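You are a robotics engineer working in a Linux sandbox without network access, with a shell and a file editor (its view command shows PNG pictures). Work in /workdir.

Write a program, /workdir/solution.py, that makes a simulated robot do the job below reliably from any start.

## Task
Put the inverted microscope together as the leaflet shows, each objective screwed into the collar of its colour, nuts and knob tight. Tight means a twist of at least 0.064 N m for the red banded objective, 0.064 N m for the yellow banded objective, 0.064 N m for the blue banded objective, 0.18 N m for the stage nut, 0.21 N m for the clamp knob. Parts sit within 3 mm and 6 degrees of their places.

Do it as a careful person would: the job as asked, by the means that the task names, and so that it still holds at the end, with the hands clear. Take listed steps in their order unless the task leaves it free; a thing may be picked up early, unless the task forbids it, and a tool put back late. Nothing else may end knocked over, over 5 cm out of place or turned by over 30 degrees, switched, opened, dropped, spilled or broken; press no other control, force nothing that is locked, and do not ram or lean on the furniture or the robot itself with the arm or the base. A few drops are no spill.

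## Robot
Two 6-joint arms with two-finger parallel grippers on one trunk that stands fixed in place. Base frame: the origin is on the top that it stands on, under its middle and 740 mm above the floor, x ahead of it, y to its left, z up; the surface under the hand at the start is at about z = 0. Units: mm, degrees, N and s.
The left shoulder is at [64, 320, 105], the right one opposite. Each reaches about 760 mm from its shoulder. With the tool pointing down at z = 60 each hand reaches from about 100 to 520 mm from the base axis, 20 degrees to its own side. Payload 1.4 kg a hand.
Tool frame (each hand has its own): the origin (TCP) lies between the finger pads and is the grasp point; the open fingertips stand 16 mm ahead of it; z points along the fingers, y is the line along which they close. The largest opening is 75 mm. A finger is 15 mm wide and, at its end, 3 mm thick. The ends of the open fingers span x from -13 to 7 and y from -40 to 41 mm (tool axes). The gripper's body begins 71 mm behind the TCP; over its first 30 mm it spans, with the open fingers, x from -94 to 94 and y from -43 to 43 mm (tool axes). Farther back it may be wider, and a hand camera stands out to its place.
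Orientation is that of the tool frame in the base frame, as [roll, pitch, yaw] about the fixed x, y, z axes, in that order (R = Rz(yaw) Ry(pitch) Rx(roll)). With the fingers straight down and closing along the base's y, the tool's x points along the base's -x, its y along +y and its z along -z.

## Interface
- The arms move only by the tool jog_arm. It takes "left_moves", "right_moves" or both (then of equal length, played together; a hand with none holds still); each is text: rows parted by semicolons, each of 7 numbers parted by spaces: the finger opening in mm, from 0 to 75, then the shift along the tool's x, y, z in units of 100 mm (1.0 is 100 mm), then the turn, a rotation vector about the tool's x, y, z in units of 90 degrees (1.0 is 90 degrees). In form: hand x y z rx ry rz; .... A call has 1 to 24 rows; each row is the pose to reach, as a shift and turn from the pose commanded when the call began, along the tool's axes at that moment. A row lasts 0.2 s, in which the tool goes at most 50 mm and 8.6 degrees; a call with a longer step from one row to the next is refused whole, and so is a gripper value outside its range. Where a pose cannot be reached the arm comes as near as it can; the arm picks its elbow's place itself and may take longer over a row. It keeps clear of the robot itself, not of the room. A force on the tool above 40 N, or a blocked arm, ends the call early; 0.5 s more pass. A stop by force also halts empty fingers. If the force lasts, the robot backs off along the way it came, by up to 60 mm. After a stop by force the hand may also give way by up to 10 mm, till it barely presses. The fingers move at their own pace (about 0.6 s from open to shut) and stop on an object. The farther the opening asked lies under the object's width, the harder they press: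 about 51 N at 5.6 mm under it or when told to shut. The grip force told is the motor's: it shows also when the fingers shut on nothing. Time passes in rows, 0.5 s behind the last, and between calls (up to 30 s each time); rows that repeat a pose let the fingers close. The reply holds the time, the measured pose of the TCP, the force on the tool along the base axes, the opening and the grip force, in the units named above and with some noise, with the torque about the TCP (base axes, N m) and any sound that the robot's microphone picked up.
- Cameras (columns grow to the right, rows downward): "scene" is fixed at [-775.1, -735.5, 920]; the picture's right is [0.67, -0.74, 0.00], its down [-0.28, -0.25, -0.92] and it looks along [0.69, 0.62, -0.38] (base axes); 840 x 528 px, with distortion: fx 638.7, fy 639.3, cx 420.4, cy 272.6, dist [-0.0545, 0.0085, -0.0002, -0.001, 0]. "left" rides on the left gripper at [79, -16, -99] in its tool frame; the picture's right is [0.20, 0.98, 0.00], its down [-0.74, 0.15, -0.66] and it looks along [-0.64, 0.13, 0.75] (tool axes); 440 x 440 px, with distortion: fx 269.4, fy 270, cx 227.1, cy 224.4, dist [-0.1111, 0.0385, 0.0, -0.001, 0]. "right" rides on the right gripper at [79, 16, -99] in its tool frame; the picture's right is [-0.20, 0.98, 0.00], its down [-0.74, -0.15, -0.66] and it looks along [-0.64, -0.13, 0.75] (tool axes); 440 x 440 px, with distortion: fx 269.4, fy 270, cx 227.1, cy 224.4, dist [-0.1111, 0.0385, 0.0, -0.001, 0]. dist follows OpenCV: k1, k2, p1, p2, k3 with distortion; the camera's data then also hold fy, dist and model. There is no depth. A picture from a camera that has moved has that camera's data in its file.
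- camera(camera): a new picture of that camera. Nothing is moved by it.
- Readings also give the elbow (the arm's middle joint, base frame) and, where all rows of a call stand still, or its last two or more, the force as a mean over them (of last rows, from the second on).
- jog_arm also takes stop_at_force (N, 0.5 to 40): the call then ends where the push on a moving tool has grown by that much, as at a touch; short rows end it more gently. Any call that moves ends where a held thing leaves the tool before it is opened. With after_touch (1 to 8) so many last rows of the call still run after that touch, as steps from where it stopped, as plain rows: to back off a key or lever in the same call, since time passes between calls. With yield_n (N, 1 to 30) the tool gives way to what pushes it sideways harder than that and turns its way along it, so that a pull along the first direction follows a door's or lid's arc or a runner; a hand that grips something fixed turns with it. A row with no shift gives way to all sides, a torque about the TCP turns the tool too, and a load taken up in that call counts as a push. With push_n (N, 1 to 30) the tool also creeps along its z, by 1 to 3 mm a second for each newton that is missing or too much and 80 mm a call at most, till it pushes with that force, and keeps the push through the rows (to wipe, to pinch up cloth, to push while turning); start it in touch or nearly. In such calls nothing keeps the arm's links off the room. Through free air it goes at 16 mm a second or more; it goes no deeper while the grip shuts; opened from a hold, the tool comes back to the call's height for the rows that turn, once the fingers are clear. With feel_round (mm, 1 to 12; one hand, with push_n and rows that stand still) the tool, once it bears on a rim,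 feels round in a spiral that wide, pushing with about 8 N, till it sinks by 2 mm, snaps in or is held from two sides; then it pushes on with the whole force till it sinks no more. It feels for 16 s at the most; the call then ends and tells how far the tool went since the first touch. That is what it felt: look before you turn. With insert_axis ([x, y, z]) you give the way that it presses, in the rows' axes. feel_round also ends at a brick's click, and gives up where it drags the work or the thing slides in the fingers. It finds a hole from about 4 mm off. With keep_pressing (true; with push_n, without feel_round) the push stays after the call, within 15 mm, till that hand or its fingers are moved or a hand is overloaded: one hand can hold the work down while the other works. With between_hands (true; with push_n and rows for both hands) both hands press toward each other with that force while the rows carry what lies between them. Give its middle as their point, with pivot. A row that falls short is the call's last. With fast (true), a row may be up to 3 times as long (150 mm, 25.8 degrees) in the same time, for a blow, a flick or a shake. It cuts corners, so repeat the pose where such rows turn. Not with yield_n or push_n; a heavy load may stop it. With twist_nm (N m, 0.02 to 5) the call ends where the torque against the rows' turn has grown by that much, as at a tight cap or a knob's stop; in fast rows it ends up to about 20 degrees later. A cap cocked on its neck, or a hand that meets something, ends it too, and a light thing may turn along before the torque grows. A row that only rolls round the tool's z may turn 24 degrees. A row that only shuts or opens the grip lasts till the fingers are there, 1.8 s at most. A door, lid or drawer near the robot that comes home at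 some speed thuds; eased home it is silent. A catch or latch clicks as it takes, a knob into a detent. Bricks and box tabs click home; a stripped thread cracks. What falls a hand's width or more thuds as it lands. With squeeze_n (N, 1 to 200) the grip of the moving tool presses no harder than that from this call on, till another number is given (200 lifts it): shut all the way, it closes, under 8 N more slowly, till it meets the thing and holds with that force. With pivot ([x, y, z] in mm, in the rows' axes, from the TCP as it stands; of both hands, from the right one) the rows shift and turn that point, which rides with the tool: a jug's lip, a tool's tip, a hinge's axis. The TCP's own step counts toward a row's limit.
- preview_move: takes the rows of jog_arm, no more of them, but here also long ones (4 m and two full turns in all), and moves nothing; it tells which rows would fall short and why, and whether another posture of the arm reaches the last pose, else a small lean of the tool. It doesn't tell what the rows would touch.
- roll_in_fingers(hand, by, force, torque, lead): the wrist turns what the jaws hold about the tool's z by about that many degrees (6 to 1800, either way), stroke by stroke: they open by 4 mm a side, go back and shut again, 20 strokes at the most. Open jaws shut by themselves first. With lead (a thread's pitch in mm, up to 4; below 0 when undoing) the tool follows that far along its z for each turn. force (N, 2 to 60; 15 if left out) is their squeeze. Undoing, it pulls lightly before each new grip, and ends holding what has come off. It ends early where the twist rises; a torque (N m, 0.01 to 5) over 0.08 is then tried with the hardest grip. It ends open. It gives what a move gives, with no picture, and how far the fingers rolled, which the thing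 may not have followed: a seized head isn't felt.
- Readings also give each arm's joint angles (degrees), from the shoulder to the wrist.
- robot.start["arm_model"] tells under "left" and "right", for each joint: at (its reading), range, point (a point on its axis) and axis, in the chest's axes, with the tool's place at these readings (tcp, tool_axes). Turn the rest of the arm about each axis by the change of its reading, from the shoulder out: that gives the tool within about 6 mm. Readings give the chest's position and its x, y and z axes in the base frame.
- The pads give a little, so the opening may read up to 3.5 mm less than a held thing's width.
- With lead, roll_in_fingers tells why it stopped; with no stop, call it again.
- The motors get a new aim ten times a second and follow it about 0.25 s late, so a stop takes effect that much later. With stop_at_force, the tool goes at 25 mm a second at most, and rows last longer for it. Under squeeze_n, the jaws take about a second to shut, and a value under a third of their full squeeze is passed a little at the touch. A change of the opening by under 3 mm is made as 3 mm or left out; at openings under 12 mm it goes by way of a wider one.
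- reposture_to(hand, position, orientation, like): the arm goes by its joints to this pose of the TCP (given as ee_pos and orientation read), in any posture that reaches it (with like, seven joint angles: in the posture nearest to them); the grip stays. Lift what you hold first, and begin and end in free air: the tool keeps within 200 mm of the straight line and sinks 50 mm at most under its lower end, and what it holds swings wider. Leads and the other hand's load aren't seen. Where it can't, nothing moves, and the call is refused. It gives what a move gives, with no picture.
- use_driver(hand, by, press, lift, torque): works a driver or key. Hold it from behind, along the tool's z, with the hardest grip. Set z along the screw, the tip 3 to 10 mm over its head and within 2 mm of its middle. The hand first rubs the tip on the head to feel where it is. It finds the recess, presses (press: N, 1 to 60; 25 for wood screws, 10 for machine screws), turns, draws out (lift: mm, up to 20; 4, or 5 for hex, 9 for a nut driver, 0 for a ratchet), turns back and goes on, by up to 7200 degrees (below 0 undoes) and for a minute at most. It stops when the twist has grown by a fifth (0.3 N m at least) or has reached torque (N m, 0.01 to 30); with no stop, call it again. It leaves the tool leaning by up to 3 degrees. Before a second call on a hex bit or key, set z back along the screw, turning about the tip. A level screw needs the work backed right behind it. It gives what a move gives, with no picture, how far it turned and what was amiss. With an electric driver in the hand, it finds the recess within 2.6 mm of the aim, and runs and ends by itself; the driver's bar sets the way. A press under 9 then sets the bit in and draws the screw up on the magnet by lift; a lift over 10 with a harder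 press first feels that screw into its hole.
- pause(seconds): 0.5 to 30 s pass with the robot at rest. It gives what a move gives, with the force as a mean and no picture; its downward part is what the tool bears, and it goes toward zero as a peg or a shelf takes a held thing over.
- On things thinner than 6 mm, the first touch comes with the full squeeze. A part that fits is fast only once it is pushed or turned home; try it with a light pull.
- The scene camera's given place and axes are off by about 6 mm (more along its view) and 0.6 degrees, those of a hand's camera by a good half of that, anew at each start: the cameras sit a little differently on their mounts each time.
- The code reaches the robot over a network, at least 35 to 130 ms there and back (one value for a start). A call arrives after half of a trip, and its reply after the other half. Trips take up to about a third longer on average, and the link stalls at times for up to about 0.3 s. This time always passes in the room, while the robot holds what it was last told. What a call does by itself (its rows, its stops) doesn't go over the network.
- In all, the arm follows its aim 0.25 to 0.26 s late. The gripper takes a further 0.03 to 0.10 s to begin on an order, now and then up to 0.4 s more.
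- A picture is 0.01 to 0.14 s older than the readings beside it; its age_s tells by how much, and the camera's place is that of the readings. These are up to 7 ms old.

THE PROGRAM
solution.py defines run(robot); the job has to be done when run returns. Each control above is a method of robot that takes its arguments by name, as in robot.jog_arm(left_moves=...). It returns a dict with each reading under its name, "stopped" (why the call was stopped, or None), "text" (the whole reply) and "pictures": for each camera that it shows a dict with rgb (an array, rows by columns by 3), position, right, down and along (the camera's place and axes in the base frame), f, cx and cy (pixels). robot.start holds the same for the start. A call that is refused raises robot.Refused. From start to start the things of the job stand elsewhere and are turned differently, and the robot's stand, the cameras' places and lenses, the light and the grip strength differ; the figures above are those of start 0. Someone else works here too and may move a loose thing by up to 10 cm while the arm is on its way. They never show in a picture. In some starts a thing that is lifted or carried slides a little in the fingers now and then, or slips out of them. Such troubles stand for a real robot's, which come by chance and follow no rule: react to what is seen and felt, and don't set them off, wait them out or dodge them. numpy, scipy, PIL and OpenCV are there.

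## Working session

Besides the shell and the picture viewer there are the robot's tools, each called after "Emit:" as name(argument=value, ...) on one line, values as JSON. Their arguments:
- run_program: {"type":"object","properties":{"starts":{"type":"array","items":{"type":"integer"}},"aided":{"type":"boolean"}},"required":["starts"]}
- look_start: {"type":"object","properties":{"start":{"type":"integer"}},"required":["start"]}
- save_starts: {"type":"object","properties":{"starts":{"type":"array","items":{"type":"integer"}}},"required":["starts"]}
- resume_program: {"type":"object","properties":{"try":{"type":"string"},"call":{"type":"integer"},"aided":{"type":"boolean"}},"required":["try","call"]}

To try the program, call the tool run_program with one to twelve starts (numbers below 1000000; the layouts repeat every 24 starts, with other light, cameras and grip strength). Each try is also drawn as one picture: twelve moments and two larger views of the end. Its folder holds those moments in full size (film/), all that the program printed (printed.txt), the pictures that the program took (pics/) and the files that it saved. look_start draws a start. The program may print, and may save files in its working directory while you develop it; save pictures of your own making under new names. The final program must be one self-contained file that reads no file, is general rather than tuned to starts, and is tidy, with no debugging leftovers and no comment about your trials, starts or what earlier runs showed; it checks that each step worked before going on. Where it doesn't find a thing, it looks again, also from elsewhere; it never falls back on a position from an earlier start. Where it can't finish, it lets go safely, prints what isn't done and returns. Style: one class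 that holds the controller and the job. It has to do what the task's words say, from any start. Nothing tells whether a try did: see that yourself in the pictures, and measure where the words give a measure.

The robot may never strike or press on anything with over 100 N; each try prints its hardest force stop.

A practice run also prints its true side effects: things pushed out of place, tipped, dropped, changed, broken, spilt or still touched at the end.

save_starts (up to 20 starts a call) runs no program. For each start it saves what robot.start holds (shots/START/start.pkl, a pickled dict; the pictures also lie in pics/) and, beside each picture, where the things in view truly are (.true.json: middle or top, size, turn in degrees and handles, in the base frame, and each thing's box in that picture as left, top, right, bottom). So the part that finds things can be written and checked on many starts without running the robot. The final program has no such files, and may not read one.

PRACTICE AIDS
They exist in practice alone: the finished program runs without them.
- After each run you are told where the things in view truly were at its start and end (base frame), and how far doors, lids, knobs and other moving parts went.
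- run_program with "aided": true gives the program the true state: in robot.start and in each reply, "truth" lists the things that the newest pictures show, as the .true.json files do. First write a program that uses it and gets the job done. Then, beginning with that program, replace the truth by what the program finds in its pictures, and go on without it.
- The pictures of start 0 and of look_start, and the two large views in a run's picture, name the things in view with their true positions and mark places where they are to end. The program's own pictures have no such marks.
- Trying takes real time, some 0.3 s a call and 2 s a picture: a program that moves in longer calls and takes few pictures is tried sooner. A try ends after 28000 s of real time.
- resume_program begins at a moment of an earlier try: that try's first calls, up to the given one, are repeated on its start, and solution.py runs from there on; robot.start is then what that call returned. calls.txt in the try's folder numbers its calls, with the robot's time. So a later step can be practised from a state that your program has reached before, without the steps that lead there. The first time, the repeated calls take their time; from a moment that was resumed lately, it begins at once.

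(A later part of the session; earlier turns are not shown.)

```bash
cd /workdir && cat src/b_see.py
```

```text
# ---------------------------------------------------------------- the job

STOCK = {kind: 2 if kind in ('stage nut', 'eyepiece', 'eyecup') else 1 for kind in MODELS}
# Turn about its own axis after which a thing looks the same (others: any turn).
PERIOD = {'stand': 360, 'leaflet': 360, 'nosepiece': 360, 'lamp arm': 360, 'stage plate': 180, 'lamp pillar': 180}


def job_step(name, kind, host, seat, depth, twist=0., lead=1., rest=0.):
    """A part, what it goes on, its final pose there, and how far it slides on.

    A screwed part also has the torque that makes it tight, its lead, and the height at which its thread takes.
    """
    return Record(name=name, kind=kind, host=host, seat=seat, depth=depth, twist=twist, lead=lead, rest=rest)


STEPS = [
    job_step('nosepiece', 'nosepiece', 'stand', pose((28, 0, 52.2)), 10.1),
    *[job_step(kind, kind, 'nosepiece', COLLARS[colour] @ shift(Z, 7.75), 5, .064, .75, 2.3)
      for kind, colour in (('red objective', RED), ('yellow objective', YELLOW), ('blue objective', BLUE))],
    job_step('stage plate', 'stage plate', 'stand', shift(Z, 110), 22),
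    *[job_step(f'stage nut {i + 1}', 'stage nut', 'stand', pose((x, y, 120)), 12, .18, 1, 6) for i, (x, y) in enumerate(STUDS)],
    job_step('dish ring', 'dish ring', 'stage plate', shift(Z, 3), 7),
    job_step('culture dish', 'culture dish', 'dish ring', shift(Z, 12), 5),
    job_step('lamp pillar', 'lamp pillar', 'stand', pose((112.55, 0, 50)), 50),
    job_step('lamp arm', 'lamp arm', 'lamp pillar', shift(Z, 146), 35),
    job_step('clamp knob', 'clamp knob', 'lamp pillar', shift(Z, 168), 13, .21, 1, 6),
    job_step('condenser', 'condenser', 'lamp arm', LAMP_RING @ shift(Z, -19.9), 36.2),
    job_step('light filter', 'light filter', 'condenser', shift(Z, 42.3), 5.7),
    job_step('lamp housing', 'lamp housing', 'lamp arm', LAMP_RING @ shift(Z, 16.3), 12),
    *[job_step(f'eyepiece {i + 1}', 'eyepiece', 'stand', tube @ shift(Z, -22), 22) for i, tube in enumerate(TUBES)],
    *[job_step(f'eyecup {i + 1}', 'eyecup', f'eyepiece {i + 1}', shift(Z, 44), 10) for i in range(2)]]

# Where each part can be gripped: ahead of its axis, beside it and the fingertips' height,
# then its width there, the hand's headings in the part's frame, and a handicap.
ALONG, ACROSS, ROUND = (0, 180), (90, 270), range(0, 360, 15)
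GRIPS = {
    'nosepiece': [(0, 0, 15, 21.2, ROUND, 0)],
    'red objective': [(0, 0, 18.6, 22.5, ROUND, 0)],
    'yellow objective': [(0, 0, 20, 22.5, ROUND, 0)],
    'blue objective': [(0, 0, 24, 22.5, ROUND, 0)],
    'stage plate': [(0, y, 2, 52.5, ALONG, 0) for y in (48.5, -48.5)] + [(0, y, 2, 57.5, ACROSS, 3) for y in (51, -51)],
    'stage nut': [(0, 0, 4, 26, ROUND, 0)],
    'dish ring': [(0, 0, 9, 58, ROUND, 0)],
    'culture dish': [(0, 0, 6.8, 35, ROUND, 0)],
    'lamp pillar': [(0, 0, z, width, turns, 0) for z in (104, 120) for width, turns in ((32, ALONG), (26, ACROSS))],
    'lamp arm': [(-50, 0, 3, 22.6, [0], 0), (50, 0, 3, 22.6, [180], 0), (0, 0, 16.3, 35.7, ACROSS, 0)],
    'clamp knob': [(0, 0, 4, 32, ROUND, 0)],
    'condenser': [(0, 0, 38, 39.7, ROUND, 0)],
    'light filter': [(0, 0, 7.5, 31.6, ROUND, 0)],
    'lamp housing': [(0, 0, 22, 49.5, ROUND, 0)],
    'eyepiece': [(0, 0, 29, 29.7, ROUND, 0)],
    'eyecup': [(0, y, 13, 8, ROUND, 0) for y in (16.2, -16.2)]}
SQUEEZE = {'culture dish': 8, 'eyecup': 30, 'light filter': 20}
PITCHES = np.array([0, 7, 14, 21, 28, 35, 40, 45, 50])
PAD = shift(Z, 10)
ON_TABLE, IN_SEAT = (30, 30, .1, .1, .1, 15), (.25, .25, 1.2, .25, .25, 1.5)
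FOUND = .55
WIDE = (7, 6, 5, 4, 3, 2, 2)
HIGH, LOW = 195, 62


def grip_poses(place, pitch, turn):
    """Hand poses that put the fingertips at a place, leaning by `pitch` about their closing line."""
    lowest = 5.5 * np.cos(np.radians(pitch)) + 6.6 * np.sin(np.radians(pitch))
    return spin(Z, turn) @ pose(place) @ shift(Z, lowest) @ spin(Y, 180 - pitch) @ inverse(PAD)


def idle_turn(kind, offset):
    """The share of a pose's turn about z that makes no difference to a kind of thing."""
    turn = np.degrees(np.arctan2(offset[1, 0] - offset[0, 1], offset[0, 0] + offset[1, 1]))
    return PERIOD[kind] * round(turn / PERIOD[kind]) if kind in PERIOD else turn


class Assembler:
    """Controls both arms, keeps track of all things, and does the job."""

    def __init__(self, robot):
        self.robot = robot
        self.state, self.cov = np.zeros(0), np.zeros((0, 0))
        self.things = [Record(kind=kind, frame=None, carrier=None, trust=0, slots=self.new_slots(ON_TABLE))
                       for kind, count in STOCK.items() for _ in range(count)]
        self.arms = [self.new_arm(name) for name in ('left', 'right')]
        self.note(robot.start)
        self.fitted = {}
        self.random = np.random.default_rng(0)
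        cells = grid(np.arange(0, 760, 25), np.arange(-950, 951, 25), [15])
        self.cells = cells[self.in_work_area(cells)]
        self.unseen, self.searching = np.ones(len(self.cells)), False

    # ------------------------------------------------------------ the filter

    def new_slots(self, spread):
        start = len(self.state)
        self.state, self.cov = np.pad(self.state, (0, len(spread))), np.pad(self.cov, (0, len(spread)))
        slots = np.arange(start, len(self.state))
        self.cov[slots, slots] = np.square(spread)
        return slots

    def new_arm(self, name):
        start = self.robot.start
        foot = np.add(start['arm_model'][name]['point'][0], start['chest position'])
        read = self.read_pose(start, name)
        slots = self.new_slots(np.r_[FOOT_SPREAD[name], ARM_SPREAD[6:]])
        return Record(name=name, base=pose((*foot[:2], 0)), slots=slots, aim=read, last_look=read,
                      mount=inverse(read) @ self.camera_pose(start['pictures'][name]), opening=75., opened=75.,
                      table=None, held=None, way_out=None, blocked=np.zeros((0, 6)), parked=False)

    @staticmethod
    def read_pose(reply, name):
        turn = Rotation.from_euler('xyz', reply[name + '_orientation'], degrees=True)
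        return pose(reply[name + '_ee_pos'], turn.as_rotvec(degrees=True))

    @staticmethod
    def camera_pose(picture):
        turn = Rotation.from_matrix(np.transpose([picture[key] for key in ('right', 'down', 'along')]))
        return pose(picture['position'], turn.as_rotvec(degrees=True))

    def note(self, reply):
        for arm in self.arms:
            arm.read, arm.gap = self.read_pose(reply, arm.name), reply[arm.name + '_finger_gap']
            arm.force, arm.torque = (np.array(reply[arm.name + key]) for key in ('_contact_force', '_wrist_torque'))

    def tool(self, arm, state=None):
        """Where a hand truly is."""
        state = self.state if state is None else state
        return chain(arm.base, solve(arm.base, arm.read)[0], state[..., arm.slots])[-1]

    def camera(self, arm, state=None):
        state = self.state if state is None else state
        return self.tool(arm, state) @ arm.mount @ twist(state[..., arm.slots[MOUNT]])

    def place_of(self, thing, state=None):
        """Where a thing truly is. It rests on the table, in a hand or on the stand."""
        if thing.frame is None:
            raise RuntimeError(f'the {thing.kind} is not where it was')
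        state = self.state if state is None else state
        own = thing.frame @ twist(state[thing.slots])
        if thing.carrier is None:
            return own
        return (self.tool if self.is_arm(thing.carrier) else self.place_of)(thing.carrier, state) @ own

    def is_arm(self, carrier):
        return any(carrier is arm for arm in self.arms)

    def put(self, thing, frame, spread, carrier=None, axes=None):
        """Start a thing's estimate afresh at a pose in its carrier. The spread is along its own axes or along `axes`."""
        thing.frame, thing.carrier = frame, carrier
        self.state[thing.slots] = self.cov[thing.slots] = self.cov[:, thing.slots] = 0
        root = np.linalg.solve(screws(frame), screws(frame if axes is None else axes)) * spread
        self.cov[np.ix_(thing.slots, thing.slots)] = root @ root.T

    def ancestry(self, thing):
        """A thing and all that carries it."""
        if thing is None or self.is_arm(thing):
            return []
        return [thing] + self.ancestry(thing.carrier)

    def motions(self, state):
        """For each hand, camera and thing: the world motion that each entry of the state gives it."""
        found = {}
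        for arm in self.arms:
            nudged = np.tile(state, (len(arm.slots), 1))
            nudged[np.arange(len(arm.slots)), arm.slots] += .01
            for key, locate in ((id(arm), self.tool), (arm.name, self.camera)):
                here, found[key] = locate(arm, state), np.zeros((6, len(state)))
                found[key][:, arm.slots] = screws(here) @ untwist(inverse(here) @ locate(arm, nudged)).T / .01
        for thing in sorted(self.known(), key=lambda thing: len(self.ancestry(thing))):
            found[id(thing)] = found.get(id(thing.carrier), np.zeros((6, len(state)))).copy()
            found[id(thing)][:, thing.slots] = screws(self.place_of(thing, state))
        return found

    def known(self, kind=None):
        return [thing for thing in self.things
                if kind in (None, thing.kind) and all(link.frame is not None for link in self.ancestry(thing))]

    # ------------------------------------------------------------ seeing

    def picture(self, arm):
        """Take a picture, and let the drift forget as much as the hand has moved since the last one."""
        shot = self.robot.camera(camera=arm.name)['pictures'][arm.name]
        arm.read = self.camera_pose(shot) @ inverse(arm.mount)
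        moved, arm.last_look = untwist(inverse(arm.last_look) @ arm.read), arm.read
        keep, slots = np.exp(-.6 - norm(moved[:3]) / 100 - norm(moved[3:]) / 30), arm.slots[PLAY.start:]
        self.state[slots] *= keep
        self.cov[slots] *= keep
        self.cov[:, slots] *= keep
        self.cov[slots, slots] += (1 - keep ** 2) * ARM_SPREAD[PLAY.start:] ** 2
        image = cv2.GaussianBlur(np.asarray(shot['rgb'], np.float32), (0, 0), .6)
        noise = np.median(norm(image[:200, 2:] - image[:200, :-2]))
        view = Record(arm=arm, image=image, grain=max(.6 * noise, .008 * np.median(image[:200])), maps={},
                      lens=np.array([[shot['f'], 0, shot['cx']], [0, shot['fy'], shot['cy']], [0, 0, 1]]),
                      distortion=np.array(shot['dist'], float))
        rows, columns = image.shape[:2]
        pixels = grid(np.arange(2, rows, 4), np.arange(2, columns, 4))[:, ::-1]
        rays, camera = rays_of(view, pixels), self.camera(arm)
        owner = cast(self.scene(arm, self.state), rays)[2]
        hand = ((owner >= 0) & (owner < 3)).reshape(-1, len(range(2, columns, 4))).astype(np.uint8)
        view.open = cv2.dilate(cv2.resize(hand, (columns, rows), interpolation=cv2.INTER_NEAREST), np.ones((7, 7))) == 0
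        bare = pixels[(owner < 0) & self.in_work_area(self.on_level(camera, rays, 0)) & view.open[pixels[:, 1], pixels[:, 0]]]
        if len(bare) > 1500 or arm.table is None:
            arm.table = np.median(hues(image)[bare[:, 1], bare[:, 0]], 0)
        view.table = arm.table
        return view

    @staticmethod
    def on_level(camera, rays, height):
        """Where rays from a camera meet a level plane."""
        rays = rays @ camera[:3, :3].T
        return camera[:3, 3] + rays * ((height - camera[2, 3]) / np.minimum(rays[:, 2], -1e-3))[:, None]

    def in_work_area(self, points):
        reach = np.array([norm(points[..., :2] - arm.base[:2, 3]) for arm in self.arms])
        return (reach.min(0) < 700) & (reach.min(0) > 90) & (norm(points[..., :2]) > 70) & (points[..., 0] > -20)

    def scene(self, arm, state):
        """Models and poses in a hand's camera: its fingers, its palm, then all known things."""
        seen_from = inverse(self.camera(arm, state))
        tool = seen_from @ self.tool(arm, state)
        hand = [(finger, tool @ shift(Y, side * arm.gap / 2)) for finger, side in zip(FINGERS, (1, -1))] + [(PALM, tool)]
        return hand + [(MODELS[thing.kind], seen_from @ self.place_of(thing, state)) for thing in self.known()]

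    def index_of(self, thing):
        return 3 + [other is thing for other in self.known()].index(True)

    def match(self, view, things, reaches=(3, 2.5, 2, 2), fingers=False, guess=None):
        """Fit the state to a picture's edges, without yet believing it.

        `guess` maps points in the camera to where a coarse search has found them.
        """
        arm, state = view.arm, self.state.copy()
        owners = [arm] * 3 + self.known()
        subjects = [i for i, owner in enumerate(owners) if any(owner is thing for thing in things) or i < 2 * fingers]
        motions, cov = self.motions(state), self.cov
        for stage, reach in enumerate([None] * (guess is not None) + list(reaches)):
            scene, camera = self.scene(arm, state), self.camera(arm, state)
            if stage % 2 == 0 or stage == 1 and guess is not None:
                edges = subjects and trace(view, scene, subjects)
                if not (edges and len(edges.curve)):
                    return Record(state=self.state, cov=self.cov, quality={}, extent={}, surprise=0, agreed=0, expected=0)
                room = elbow_room(edges)
            frames = np.array([frame for _, frame in scene])
            point = carry(frames[edges.owner], edges.local[:, None])[:, 0]
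            pixel = project(view, point)
            if reach is None:
                offset = ((project(view, carry(guess, point)) - pixel) * edges.normal).sum(1)
                clear, weight = 0 * offset, .2
            else:
                offset, clear = measure(view, edges, pixel, reach, room if reach <= 3 else None)
                weight = clear * (room.min(1) > 2.2) / (1 + (offset / (.25 * reach)) ** 2) / (.17 * reach) ** 2
            weight = weight * np.minimum(1, 5 / np.bincount(edges.curve)[edges.curve])
            slope = np.stack([((project(view, point + .01 * axis) - pixel) * edges.normal).sum(1) / .01
                              for axis in (X, Y, Z)], -1) @ camera[:3, :3].T
            rows = np.c_[slope, np.cross(carry(camera, point), slope)]
            information, pull = np.zeros_like(self.cov), np.zeros_like(state)
            for index in np.unique(edges.owner):
                mine, motion = edges.owner == index, motions[id(owners[index])] - motions[arm.name]
                weighted = rows[mine].T * weight[mine]
                information += motion.T @ (weighted @ rows[mine]) @ motion
                pull += motion.T @ (weighted @ (offset[mine] + rows[mine] @ (motion @ (state - self.state))))
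            gain = np.linalg.inv(np.eye(len(state)) + information @ self.cov)
            cov = self.cov @ gain
            state, surprise = self.state + cov @ pull, (gain @ pull) @ cov @ pull
        plain = edges.sides[:, 0] == edges.sides[:, 1]
        count = np.where(plain, .3, 1) * np.where(room.min(1) > 2.2, 1, .2)
        agreed = np.bincount(edges.owner, count * (clear > .2) * (abs(offset) < .9), len(owners))
        extent = np.bincount(edges.owner, count, len(owners))
        return Record(state=state, cov=(cov + cov.T) / 2, surprise=surprise, agreed=agreed.sum(), expected=extent.sum(),
                      quality={id(owners[i]): agreed[i] / (extent[i] + 1) for i in subjects},
                      extent={id(owners[i]): extent[i] for i in subjects})

    def believe(self, fit):
        self.state, self.cov = fit.state, fit.cov

    def search(self, view, kind, count=3):
        """The likeliest poses of a kind of thing standing on the table, best first, with their ratings."""
        body, camera, period = MODELS[kind], self.camera(view.arm), PERIOD.get(kind, 0)
        slack = 2 if body.radius < 80 else 4 if body.radius < 150 else 5
        rows, columns = view.open.shape
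        pixels = grid(np.arange(0, columns, slack), np.arange(0, rows, slack))
        points = self.on_level(camera, rays_of(view, pixels), body.centre[2])
        distance = norm(points - camera[:3, 3])
        pixel_size = body.radius * view.lens[0, 0] / distance
        keep = self.in_work_area(points) & (distance < 650) & (pixel_size < 330)
        for thing in self.known():
            keep &= self.distance_to([thing], points) > 0
        materials = np.r_[body.cones[:, 10], body.quads[:, 12]]
        key = CREAM if CREAM in materials else int(materials.max() if kind.count('objective') == 0 else materials[3])
        if key != STEEL:
            present = (likeness(view, slack)[key] < .6) | ~view.open
            keep &= cv2.distanceTransform(present.astype(np.uint8), cv2.DIST_L2, 3)[pixels[:, 1], pixels[:, 0]] < .5 * pixel_size
        cells, found = (pixels // (22 * slack)) @ [1, 100], []
        for cell in np.unique(cells[keep]):
            spots = points[keep & (cells == cell)]
            size = pixel_size[keep & (cells == cell)].mean()
            turns = np.arange(0, 30, np.clip(130 * slack / size, 5, 15)) if period else np.zeros(1)
            for yaw in np.arange(0, period or 1, 30):
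                frames = pose(spots[:, None], (yaw + turns)[:, None] * Z).reshape(-1, 4, 4) @ pose(-body.centre)
                middle = pose(spots.mean(0), (yaw + turns.mean()) * Z) @ pose(-body.centre)
                edges = trace(view, [(body, inverse(camera) @ middle)], [0], max(3, size / 7), slack + 1, False)
                edges = subset(edges, slice(None, None, len(edges.curve) // 70 + 1))
                rating = rate(view, edges, inverse(camera) @ frames, slack)
                found.append((rating.max(), frames[rating.argmax()]))
        best = []
        for rating, frame in sorted(found, key=lambda item: -item[0]):
            change = [untwist(inverse(other) @ frame) for _, other in best]
            if len(best) < count and all(norm(c[:3]) > .4 * body.radius or period and abs(c[5]) > 25 for c in change):
                best.append((rating, frame))
        return best

    def distance_to(self, things, points):
        """Signed distance from points to the nearest solid of some things, up to 130 mm."""
        flat = points.reshape(-1, 3)
        nearest = np.full(len(flat), 130.)
        for thing in things:
            body = MODELS[thing.kind]
            local = carry(inverse(self.place_of(thing)), flat)
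            near = np.flatnonzero(((local - body.centre) ** 2).sum(1) < (body.radius + 130) ** 2)
            for solid in body.solids if len(near) else ():
                beyond = abs(carry(solid[:12].reshape(3, 4), local[near]))
                if not solid[13]:
                    beyond = np.c_[norm(beyond[:, :2]), np.full(len(near), -1e3), beyond[:, 2]]
                beyond -= solid[12:]
                nearest[near] = np.minimum(nearest[near], norm(np.maximum(beyond, 0)) + np.minimum(beyond.max(1), 0))
        return nearest.reshape(points.shape[:-1])

    def calibrate_mount(self, view):
        """Find how the camera sits on the hand from where it sees the fingers."""
        view = Record(**{**vars(view), 'open': view.open | True})
        edges = trace(view, self.scene(view.arm, self.state)[:3], (0, 1), aside=3)
        edges.local = edges.point
        moves = pose(grid(*[np.arange(-9, 9.1, 1.5)] * 3))
        fits = [self.match(view, [], (4, 3, 2, 2), True, moves[i]) for i in np.argsort(-rate(view, edges, moves, 2))[:4]]
        best = max(fits, key=lambda fit: fit.agreed)
        self.believe(best)
        return best.agreed / best.expected

    def appraise(self, view, thing, state):
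        """How well a thing's edges and colours agree with a picture."""
        scene = self.scene(view.arm, state)
        index = self.index_of(thing)
        edges = trace(view, scene, [index], 3)
        return rate(view, edges, scene[index][1][None], 1)[0] if len(edges.curve) else 0

    def try_out(self, view, thing, frame):
        """Fit a thing on the table from a rough pose, and return how convincing it looks there."""
        body, seen_from = MODELS[thing.kind], inverse(self.camera(view.arm))
        step = norm(carry(seen_from @ frame, [body.centre]))[0] / view.lens[0, 0] * max(1, body.radius / 60)
        span = np.arange(-4, 5)
        moves = grid(span * step, span * step, span * 1.5 if thing.kind in PERIOD else [0])
        frames = frame @ pose(body.centre) @ pose(moves * [1, 1, 0], moves * Z) @ pose(-body.centre)
        edges = trace(view, [(body, seen_from @ frame)], [0], 5, 3, False)
        self.put(thing, frames[rate(view, edges, seen_from @ frames, 2).argmax()], ON_TABLE)
        fit = self.match(view, [thing], (4, 3, 2, 2) if body.radius < 150 else (8, *WIDE))
        rating = self.appraise(view, thing, fit.state)
        return np.sqrt(rating * fit.quality.get(id(thing), 0)), fit

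    def scan(self, view, kinds):
        """Look in a picture for those things of some kinds whose place is not known."""
        def missing(kind):
            return next((thing for thing in self.things if thing.kind == kind and thing.frame is None), None)

        finds = []
        for kind in filter(missing, kinds):
            thing = missing(kind)
            for rating, frame in self.search(view, kind):
                if rating > .2:
                    merit = self.try_out(view, thing, frame)[0]
                    finds.append((merit, kind, thing.frame, rating))
                    thing.frame = None
        for merit, kind, frame, rating in sorted(finds, key=lambda find: -find[0]):
            thing = missing(kind)
            if merit > FOUND and thing and self.distance_to(self.known(), carry(frame, [MODELS[kind].centre]))[0] > 5:
                self.believe(self.try_out(view, thing, frame)[1])
                thing.trust = 0
                self.log('FOUND', kind, merit, untwist(self.place_of(thing))[[0, 1, 5]])

    def loosen(self, thing, spread, axes):
        """Allow for a thing having moved along some axes, which are given in its carrier."""
        root = np.linalg.solve(screws(thing.frame), screws(axes)) * spread
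        self.cov[np.ix_(thing.slots, thing.slots)] += root @ root.T

    def track(self, view, thing, axes, spread, loosen=True):
        """Follow a thing that may have moved along some axes, which are given in its carrier."""
        scene, index = self.scene(view.arm, self.state), self.index_of(thing)
        edges = trace(view, scene, [index], 4, 3)
        edges = subset(edges, slice(None, None, len(edges.curve) // 120 + 1))
        edges.local, about = edges.point, scene[index][1] @ inverse(thing.frame) @ axes
        spread = spread * np.repeat([1, min(1, 25 / MODELS[thing.kind].radius)], 3)
        draws = self.random.normal(size=(4000, 6)) * np.linspace(0, 1.5, 4000)[:, None]
        moves = about @ twist(draws * spread) @ inverse(about)
        rating = rate(view, edges, moves, 2) / (1 + norm(draws) / 25) if len(edges.curve) > 8 else np.zeros(1)
        self.loosen(thing, .07 * spread, axes)
        if rating.max() > 1.12 * rating[0]:
            self.log('slip', thing.kind, (draws * spread)[rating.argmax()], rating.max(), rating[0])
            self.loosen(thing, loosen * .7 * spread, axes)
            self.believe(self.match(view, [thing], guess=moves[rating.argmax()]))

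    def look(self, arm, released=None, spread=None):
        """Take a picture and update everything in it. Things that are plainly not where they were are sought anew."""
        view = self.picture(arm)
        if arm.held:
            self.track(view, arm.held, PAD, (3, .3, 4, .7, 5, .5), arm.held.trust > 0)
        things = [thing for thing in self.known() if thing.kind != 'leaflet']
        if released:
            self.believe(self.fit_scene(view, [thing for thing in things if thing is not released]))
            self.track(view, released, released.frame, spread)
        first = fit = self.match(view, [released]) if released else self.fit_scene(view, things)
        doubted = [id(thing) for thing in things if fit.quality.get(id(thing), 0) < .35 and fit.extent.get(id(thing))]
        if doubted:
            fit = self.fit_scene(view, [thing for thing in things if id(thing) not in doubted and not released])
        self.believe(fit)
        view.merit = {id(thing): np.sqrt(self.appraise(view, thing, self.state) * first.quality[id(thing)])
                      for thing in things if first.extent.get(id(thing), 0) > 12}
        self.log('look', view, arm.name, f'{fit.agreed:.0f}/{fit.expected:.0f} s{fit.surprise:.0f}', [(t.kind, view.merit[id(t)]) for t in things if id(t) in view.merit])
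        for thing in things:
            merit = view.merit.get(id(thing), .5)
            thing.trust = max(min(thing.trust + int(merit > .6) - int(merit < .42) - int(merit < .2), 2), -1)
            if thing.trust < 0 and thing.carrier is None:
                self.forget(thing)
        if any(thing.frame is None for thing in self.things):
            self.scan(view, ['stand'])
            self.scan(view, ['leaflet'])
            if self.known('stand') and self.known('leaflet') or self.searching:
                self.scan(view, list(GRIPS))
                self.unseen *= 1 - .85 * self.sight(arm, self.camera(arm), self.cells, True)
        return view

    def forget(self, thing):
        """A thing is not where it was: the table round that place has to be searched again."""
        self.log('forget', thing.kind)
        apart = norm(self.cells - carry(self.place_of(thing), [MODELS[thing.kind].centre]))
        self.unseen = np.maximum(self.unseen, .02 + np.exp(-(apart / 110) ** 2))
        thing.frame = thing.carrier = None

    def fit_scene(self, view, things):
        """Match a picture with a short and a long reach; if the camera's pose is uncertain, also search its turn."""
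        def score(fit):
            return fit.agreed - fit.surprise / 2

        arm, resting = view.arm, [thing for thing in things if not self.is_arm(thing.carrier)]
        fit = max(self.match(view, things), self.match(view, things, WIDE), key=score)
        camera, turning = self.camera(arm), np.linalg.solve(screws(self.camera(arm)), self.motions(self.state)[arm.name])
        spread = np.sqrt(np.diag(turning @ self.cov @ turning.T))
        doubt = norm(spread[3:5]) + norm(spread[:2]) / 5
        if resting and (doubt > .6 or fit.agreed < .5 * fit.expected):
            edges = trace(view, self.scene(arm, self.state), [self.index_of(thing) for thing in resting], 7, 4)
            edges = subset(edges, slice(None, None, len(edges.curve) // 200 + 1))
            edges.local, limit = edges.point, np.clip(2.5 * doubt, 2.4, 10.2)
            span, rolls = np.arange(-limit, limit + .1, .6), int(spread[5] * 1.5)
            turns = grid(span, span, np.arange(-rolls, rolls + 1) * 1.5)
            rating = rate(view, edges, pose(turn=turns), 3) if len(edges.curve) else np.zeros(len(turns))
            for _ in range(3):
                best = turns[rating.argmax()]
                fit = max(fit, self.match(view, things, WIDE, guess=pose(turn=best)), key=score)
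                rating[norm(turns - best) < 1.6] = 0
        return fit
```

```bash
cd /workdir && cat src/c_move.py
```

```text
    # ------------------------------------------------------------ moving

    def joints_for(self, arm, tools):
        """Joint readings that truly put a hand at some poses, and the degrees they have to spare."""
        read = tools
        for _ in range(3):
            read = read @ inverse(chain(arm.base, solve(arm.base, read)[0], self.state[arm.slots])[-1]) @ tools
        return solve(arm.base, read)

    def reading_for(self, arm, tools):
        return chain(arm.base, self.joints_for(arm, tools)[0])[-1]

    def jog(self, arm, reads, hold=0, **options):
        """Send a hand through poses as its motors read them. Returns why it was stopped, if it was."""
        reads = np.array([arm.aim] * (arm.opening != arm.opened) + [*reads] + [reads[-1]] * hold)
        arm.opened = arm.opening
        for first in range(0, len(reads), 24):
            rows = untwist(inverse(arm.aim) @ reads[first:first + 24]) / np.repeat([100, 90], 3)
            text = ';'.join(' '.join(f'{value:.5f}' for value in (arm.opening, *row)) for row in rows)
            reply = self.robot.jog_arm(**{arm.name + '_moves': text}, **options)
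            self.note(reply)
            arm.aim, arm.parked = reads[first + len(rows) - 1], False
            short = any(words in reply['text'] for words in ('out of reach', 'short by'))
            if reply['stopped'] or short or 'push_n' in options:
                arm.aim = arm.read
            if self.check_load(arm):
                raise RuntimeError('a part slipped out of the fingers')
            if short:
                arm.blocked = np.vstack([arm.blocked, solve(arm.base, arm.read)[0]])
                raise RuntimeError('the arm could not follow its path')
            if reply['stopped']:
                return reply['stopped']
        return None

    def check_load(self, arm):
        """Tell whether a hand has lost its load; that then has to be found again."""
        lost = arm.held and arm.gap < arm.width - 6
        if lost:
            self.forget(arm.held)
            arm.held = None
        return lost

    def follow(self, arm, tools, pace=1., hold=2, **options):
        """Take a hand smoothly along closely spaced poses as read."""
        steps = untwist(inverse(tools[:-1]) @ tools[1:])
        length = np.r_[0, np.cumsum(np.maximum(norm(steps[:, :3]) / 36, norm(steps[:, 3:]) / 7) / pace + 1e-9)]
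        rows = int(length[-1] + min(2, 1.5 * np.sqrt(length[-1]))) + 1
        speed = np.minimum(np.minimum(np.arange(rows) + 1, rows - np.arange(rows)), 3)
        place = np.interp(np.cumsum(speed) / speed.sum() * length[-1], length, np.arange(len(tools)))
        index = np.minimum(place.astype(int), len(steps) - 1)
        return self.jog(arm, tools[index] @ twist(steps[index] * (place - index)[:, None]), hold, **options)

    def slide(self, arm, goal, pace=.5, **options):
        """Move a hand along a straight line to a true pose."""
        start = self.tool(arm)
        way = start @ twist(np.linspace(0, 1, 6)[:, None] * untwist(inverse(start) @ goal))
        reads = self.reading_for(arm, way)
        return self.follow(arm, np.array([arm.aim, *reads[1:]]), pace, **options)

    def back_off(self, arm, length):
        """Leave a part or a seat the way the hand came, as far as the arm reaches."""
        goals = shift(arm.way_out, np.linspace(0, length, 12)) @ self.tool(arm)
        reached = np.cumprod(self.joints_for(arm, goals)[1] > -1).sum()
        self.slide(arm, goals[max(reached - 1, 0)], hold=1)

    def set_fingers(self, arm, opening, squeeze=200):
        arm.opening = float(np.clip(opening, 0, 75))
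        self.jog(arm, [arm.aim], 0 if opening else 2, squeeze_n=squeeze)

    def room(self, arm, joints, gap, things, floor, held=None):
        """Least free room round an arm at stacks of joint readings. `held` is a ball cover of its load."""
        frames = chain(arm.base, joints, self.state[arm.slots])
        balls = np.vstack([hand_balls(gap, arm.mount)] + [held] * (held is not None))
        hand, links = carry(frames[-1], balls[:, :3]), link_balls(frames)
        points, radii = np.concatenate([hand, links[..., 9:, :]], -2), np.r_[balls[:, 3], LINK_BALLS[9:, 4]]
        own = np.concatenate([links[..., :9, :], np.broadcast_to(LINK_BALLS[:9, 4:], links[..., :9, :1].shape)], -1)
        rooms = [(np.minimum(self.distance_to(things, points), points[..., 2] - floor) - radii - 8 * (radii > 15)).min(-1),
                 3 * (between(hand, balls[:, 3], own) - 18), 3 * (between(points, radii, TRUNK) - 22)]
        if len(arm.blocked):
            rooms.append(10 * (norm(joints[..., None, :] - arm.blocked).min(-1) - 5))
        return np.minimum.reduce(rooms)

    def free_room(self, arm, joints):
        """Room for a journey: high over things not yet found, wide of the free pillar, and with the dish level."""
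        things = [thing for thing in self.known() if not self.is_arm(thing.carrier)]
        in_hand = arm.held and inverse(self.tool(arm)) @ self.place_of(arm.held)
        held = arm.held and cover(MODELS[arm.held.kind], in_hand)
        pillar = self.known('lamp pillar')
        floor = LOW if pillar and pillar[0].trust > 0 or arm.held else HIGH
        room = self.room(arm, joints, arm.gap, things, floor - 22, held)
        if pillar and pillar[0].carrier is None:
            room = np.minimum(room, .4 * self.room(arm, joints, arm.gap, pillar, -99, held))
        if arm.held and arm.held.kind == 'culture dish':
            lean = norm((chain(arm.base, joints, self.state[arm.slots])[-1] @ in_hand)[..., :2, 2])
            room = np.minimum(room, 4 * (13 - np.degrees(lean)))
        return room

    def route(self, arm, ends, margin):
        """The shortest way between two postures through random raised ones that keeps some margin, as straight legs."""
        upright = arm.held is not None and arm.held.kind == 'culture dish'
        share = self.random.choice([0, 0, .15, .3, .5, .7, .85, 1, 1], (400, 1))
        tools = chain(arm.base, ends[0] + share * (ends[1] - ends[0]))[-1]
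        outward = unit((tools[:, :3, 3] - arm.base[:3, 3]) * [1, 1, 0])
        offsets = self.random.uniform((-170, -60, 0, 0, -50), (50, 60, 190, 35 * (not upright), 50), (400, 5))
        out, side, up, lean, turn = (offsets * self.random.uniform(.2, 1.2, (400, 1))).T[..., None]
        tools[:, :3, :3] = (pose(turn=-lean * np.cross(Z, outward)) @ pose(turn=turn * Z) @ tools)[:, :3, :3]
        tools[:, :3, 3] += out * outward + side * np.cross(Z, outward) + up * Z
        vias, spare = solve(arm.base, tools)
        vias = vias[spare > 2]
        nodes = np.r_[ends, vias[self.free_room(arm, vias) > margin + 2][:70]]
        tips, rooms = chain(arm.base, ends)[-1][:, :3, 3], self.free_room(arm, ends)
        lengths = norm((nodes[:, None] - nodes) * [7, 6, 6, 4, 3, 1.5]) + 30
        legs = {}
        while len(legs) < 250:
            before = shortest_path(lengths, directed=False, indices=0, return_predecessors=True)[1]
            if before[1] < 0:
                break
            way = [1]
            while way[0]:
                way.insert(0, before[way[0]])
            unchecked = [leg for leg in zip(way, way[1:]) if leg not in legs]
            if not unchecked:
                self.log('travel', arm.name, nodes[way].round(), len(legs), rooms, margin)
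                return [legs[leg] for leg in zip(way, way[1:])]
            a, b = unchecked[0]
            joints = legs[a, b] = np.linspace(nodes[a], nodes[b], 3 + int(lengths[a, b] / 14))
            gone = norm(chain(arm.base, joints)[-1][:, None, :3, 3] - tips)
            if (self.free_room(arm, joints) < np.minimum((rooms - 2 + margin * gone / 100).min(1), margin)).any():
                lengths[a, b] = lengths[b, a] = 0
        return None

    def travel(self, arm, goal):
        """Take a hand round all things to a true pose."""
        end, spare = self.joints_for(arm, goal)
        if spare < 0:
            raise RuntimeError('a pose is out of reach')
        ends = np.array([solve(arm.base, arm.read)[0], end])
        legs = next(filter(None, (self.route(arm, ends, margin) for margin in (20, 16, 12, 9, 7, 5))), None)
        if not legs:
            raise RuntimeError('there is no free way for the arm')
        arm.aim, arm.way_out = arm.read, None
        for leg in legs:
            if self.follow(arm, chain(arm.base, leg)[-1], .6 if arm.held else 1, 2 * (leg is legs[-1])):
                raise RuntimeError('the arm met something on its way')

    def lookout(self, arm, heading, reach, height, pitch, turn=0):
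        """A pose of the hand in the axes of its arm; all numbers may be stacks."""
        place = np.multiply.outer(reach, X) + np.multiply.outer(height, Z)
        return arm.base @ spin(Z, heading) @ pose(place) @ spin(Z, turn) @ spin(Y, 180 - np.asarray(pitch))

    def park(self, arm):
        if not arm.parked:
            self.travel(arm, self.lookout(arm, 95 if arm.name == 'left' else -30, 240, 225, 22))
            arm.parked = True

    def give_way_to(self, arm):
        self.park(self.arms[arm is self.arms[0]])

    # ------------------------------------------------------------ searching

    def sight(self, arm, cameras, points, hidden=False):
        """How well a hand's camera shows some points from each of many poses, from 0 to 1."""
        local = carry(inverse(cameras), points)
        pixel = project(arm.view, local)
        u, v = np.moveaxis(np.clip(pixel, 0, np.array(arm.view.open.shape[::-1]) - 1).astype(int), -1, 0)
        steep = (cameras[..., None, 2, 3] - points[:, 2]) / norm(local)
        value = arm.inner[v, u] * (local[..., 2] > 60) * np.clip(1.7 - norm(local) / 300, 0, 1) * np.clip(3 * steep - .6, 0, 1)
        if hidden:
            scene = [(MODELS[thing.kind], inverse(cameras) @ self.place_of(thing)) for thing in self.known()]
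            shown = np.flatnonzero(value)
            value[shown] *= cast(scene, unit(local[shown]))[0] > norm(local[shown]) - 45
        return value

    def vantage(self, arm, points, weights):
        """Go to where a hand's camera best shows some points, and look."""
        here = solve(arm.base, arm.read)[0]
        first = -90 if arm.name == 'left' else -15
        near = 480 if self.known('leaflet') else 260
        tools = self.lookout(arm, *self.random.uniform((first, 130, 90, 0, -75), (100, near, 250, 40, 75), (900, 5)).T)
        joints, spare = self.joints_for(arm, tools)
        keep = spare > 3
        keep[keep] = self.free_room(arm, joints[keep]) > 22 + min(self.doubt(arm, arm.read), 20)
        if not keep.any():
            raise RuntimeError('there is no free place to look from')
        tools, cameras = tools[keep], tools[keep] @ arm.mount
        ease = self.random.uniform(.85, 1, len(tools)) / (1 + abs(joints[keep] - here)[:, 0] / 200)
        best = np.argsort(-self.sight(arm, cameras, points) @ weights * ease)[:10]
        gains = [self.sight(arm, cameras[i], points, True) @ weights * ease[i] for i in best]
        self.travel(arm, tools[best[np.argmax(gains)]])
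        return self.look(arm)

    def doubt(self, arm, tool, thing=None):
        """Spread of a hand's true place at a pose, as seen from a thing if one is given."""
        errors = self.state[arm.slots] + .01 * np.eye(len(arm.slots) + 1, len(arm.slots), -1)
        tips = chain(arm.base, solve(arm.base, tool)[0], errors)[-1][:, :3, 3]
        slope = np.zeros((3, len(self.state)))
        slope[:, arm.slots] = (tips[1:] - tips[0]).T / .01
        if thing:
            motion = self.motions(self.state)[id(thing)]
            slope -= motion[:3] + np.cross(motion[3:].T, tips[0]).T
        return np.sqrt(np.trace(slope @ self.cov @ slope.T))

    def explore(self):
        """Look at what is left unsearched of the table, and again at things that were seen only once."""
        arm, lost = self.arms[0], any(thing.frame is None for thing in self.things)
        unsure = [carry(self.place_of(thing), [MODELS[thing.kind].centre])[0] for thing in self.known()
                  if thing.trust < 1 and thing.carrier is None and thing.kind != 'leaflet']
        stand = self.known('stand')
        centre = self.place_of(stand[0])[:3, 3] if stand else arm.base[:3, 3] + 250 * X
        weights = self.unseen * np.exp(-(norm(self.cells - centre) / 480) ** 4) * (self.distance_to(self.known(), self.cells) > 0)
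        self.searching = True
        self.give_way_to(arm)
        self.vantage(arm, np.vstack([self.cells, *unsure]), np.r_[weights * lost, [8] * len(unsure)])

    def survey(self):
        """Calibrate both cameras and find everything."""
        for arm in self.arms:
            arm.view = self.picture(arm)
            self.calibrate_mount(arm.view)
            border = np.pad(self.picture(arm).open[1:-1, 1:-1], 1).astype(np.uint8)
            arm.inner = np.clip(cv2.distanceTransform(border, cv2.DIST_L2, 3) / 25 - .3, 0, 1)
            here = self.tool(arm)
            heading = solve(arm.base, arm.read)[0][0]
            self.slide(arm, shift(Z, 225 - here[2, 3]) @ here @ pose(turn=-24 * spin(Z, heading)[:3, 1] @ here[:3, :3]), 1)
        left, right = self.arms
        self.park(right)
        for heading, reach in ((0, 140), (-15, 200), (20, 140)):
            if not (self.known('stand') and self.known('leaflet')):
                self.travel(left, self.lookout(left, heading, reach, 215, 26))
                self.look(left)
        for _ in range(30):
            if all(thing.frame is not None and (thing.trust > 0 or thing.kind == 'leaflet') for thing in self.things):
                break
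            self.explore()
        if not self.known('stand'):
            raise RuntimeError('the stand cannot be found')
        self.fitted['stand'] = self.known('stand')[0]
        self.log('CK', 'survey')
```

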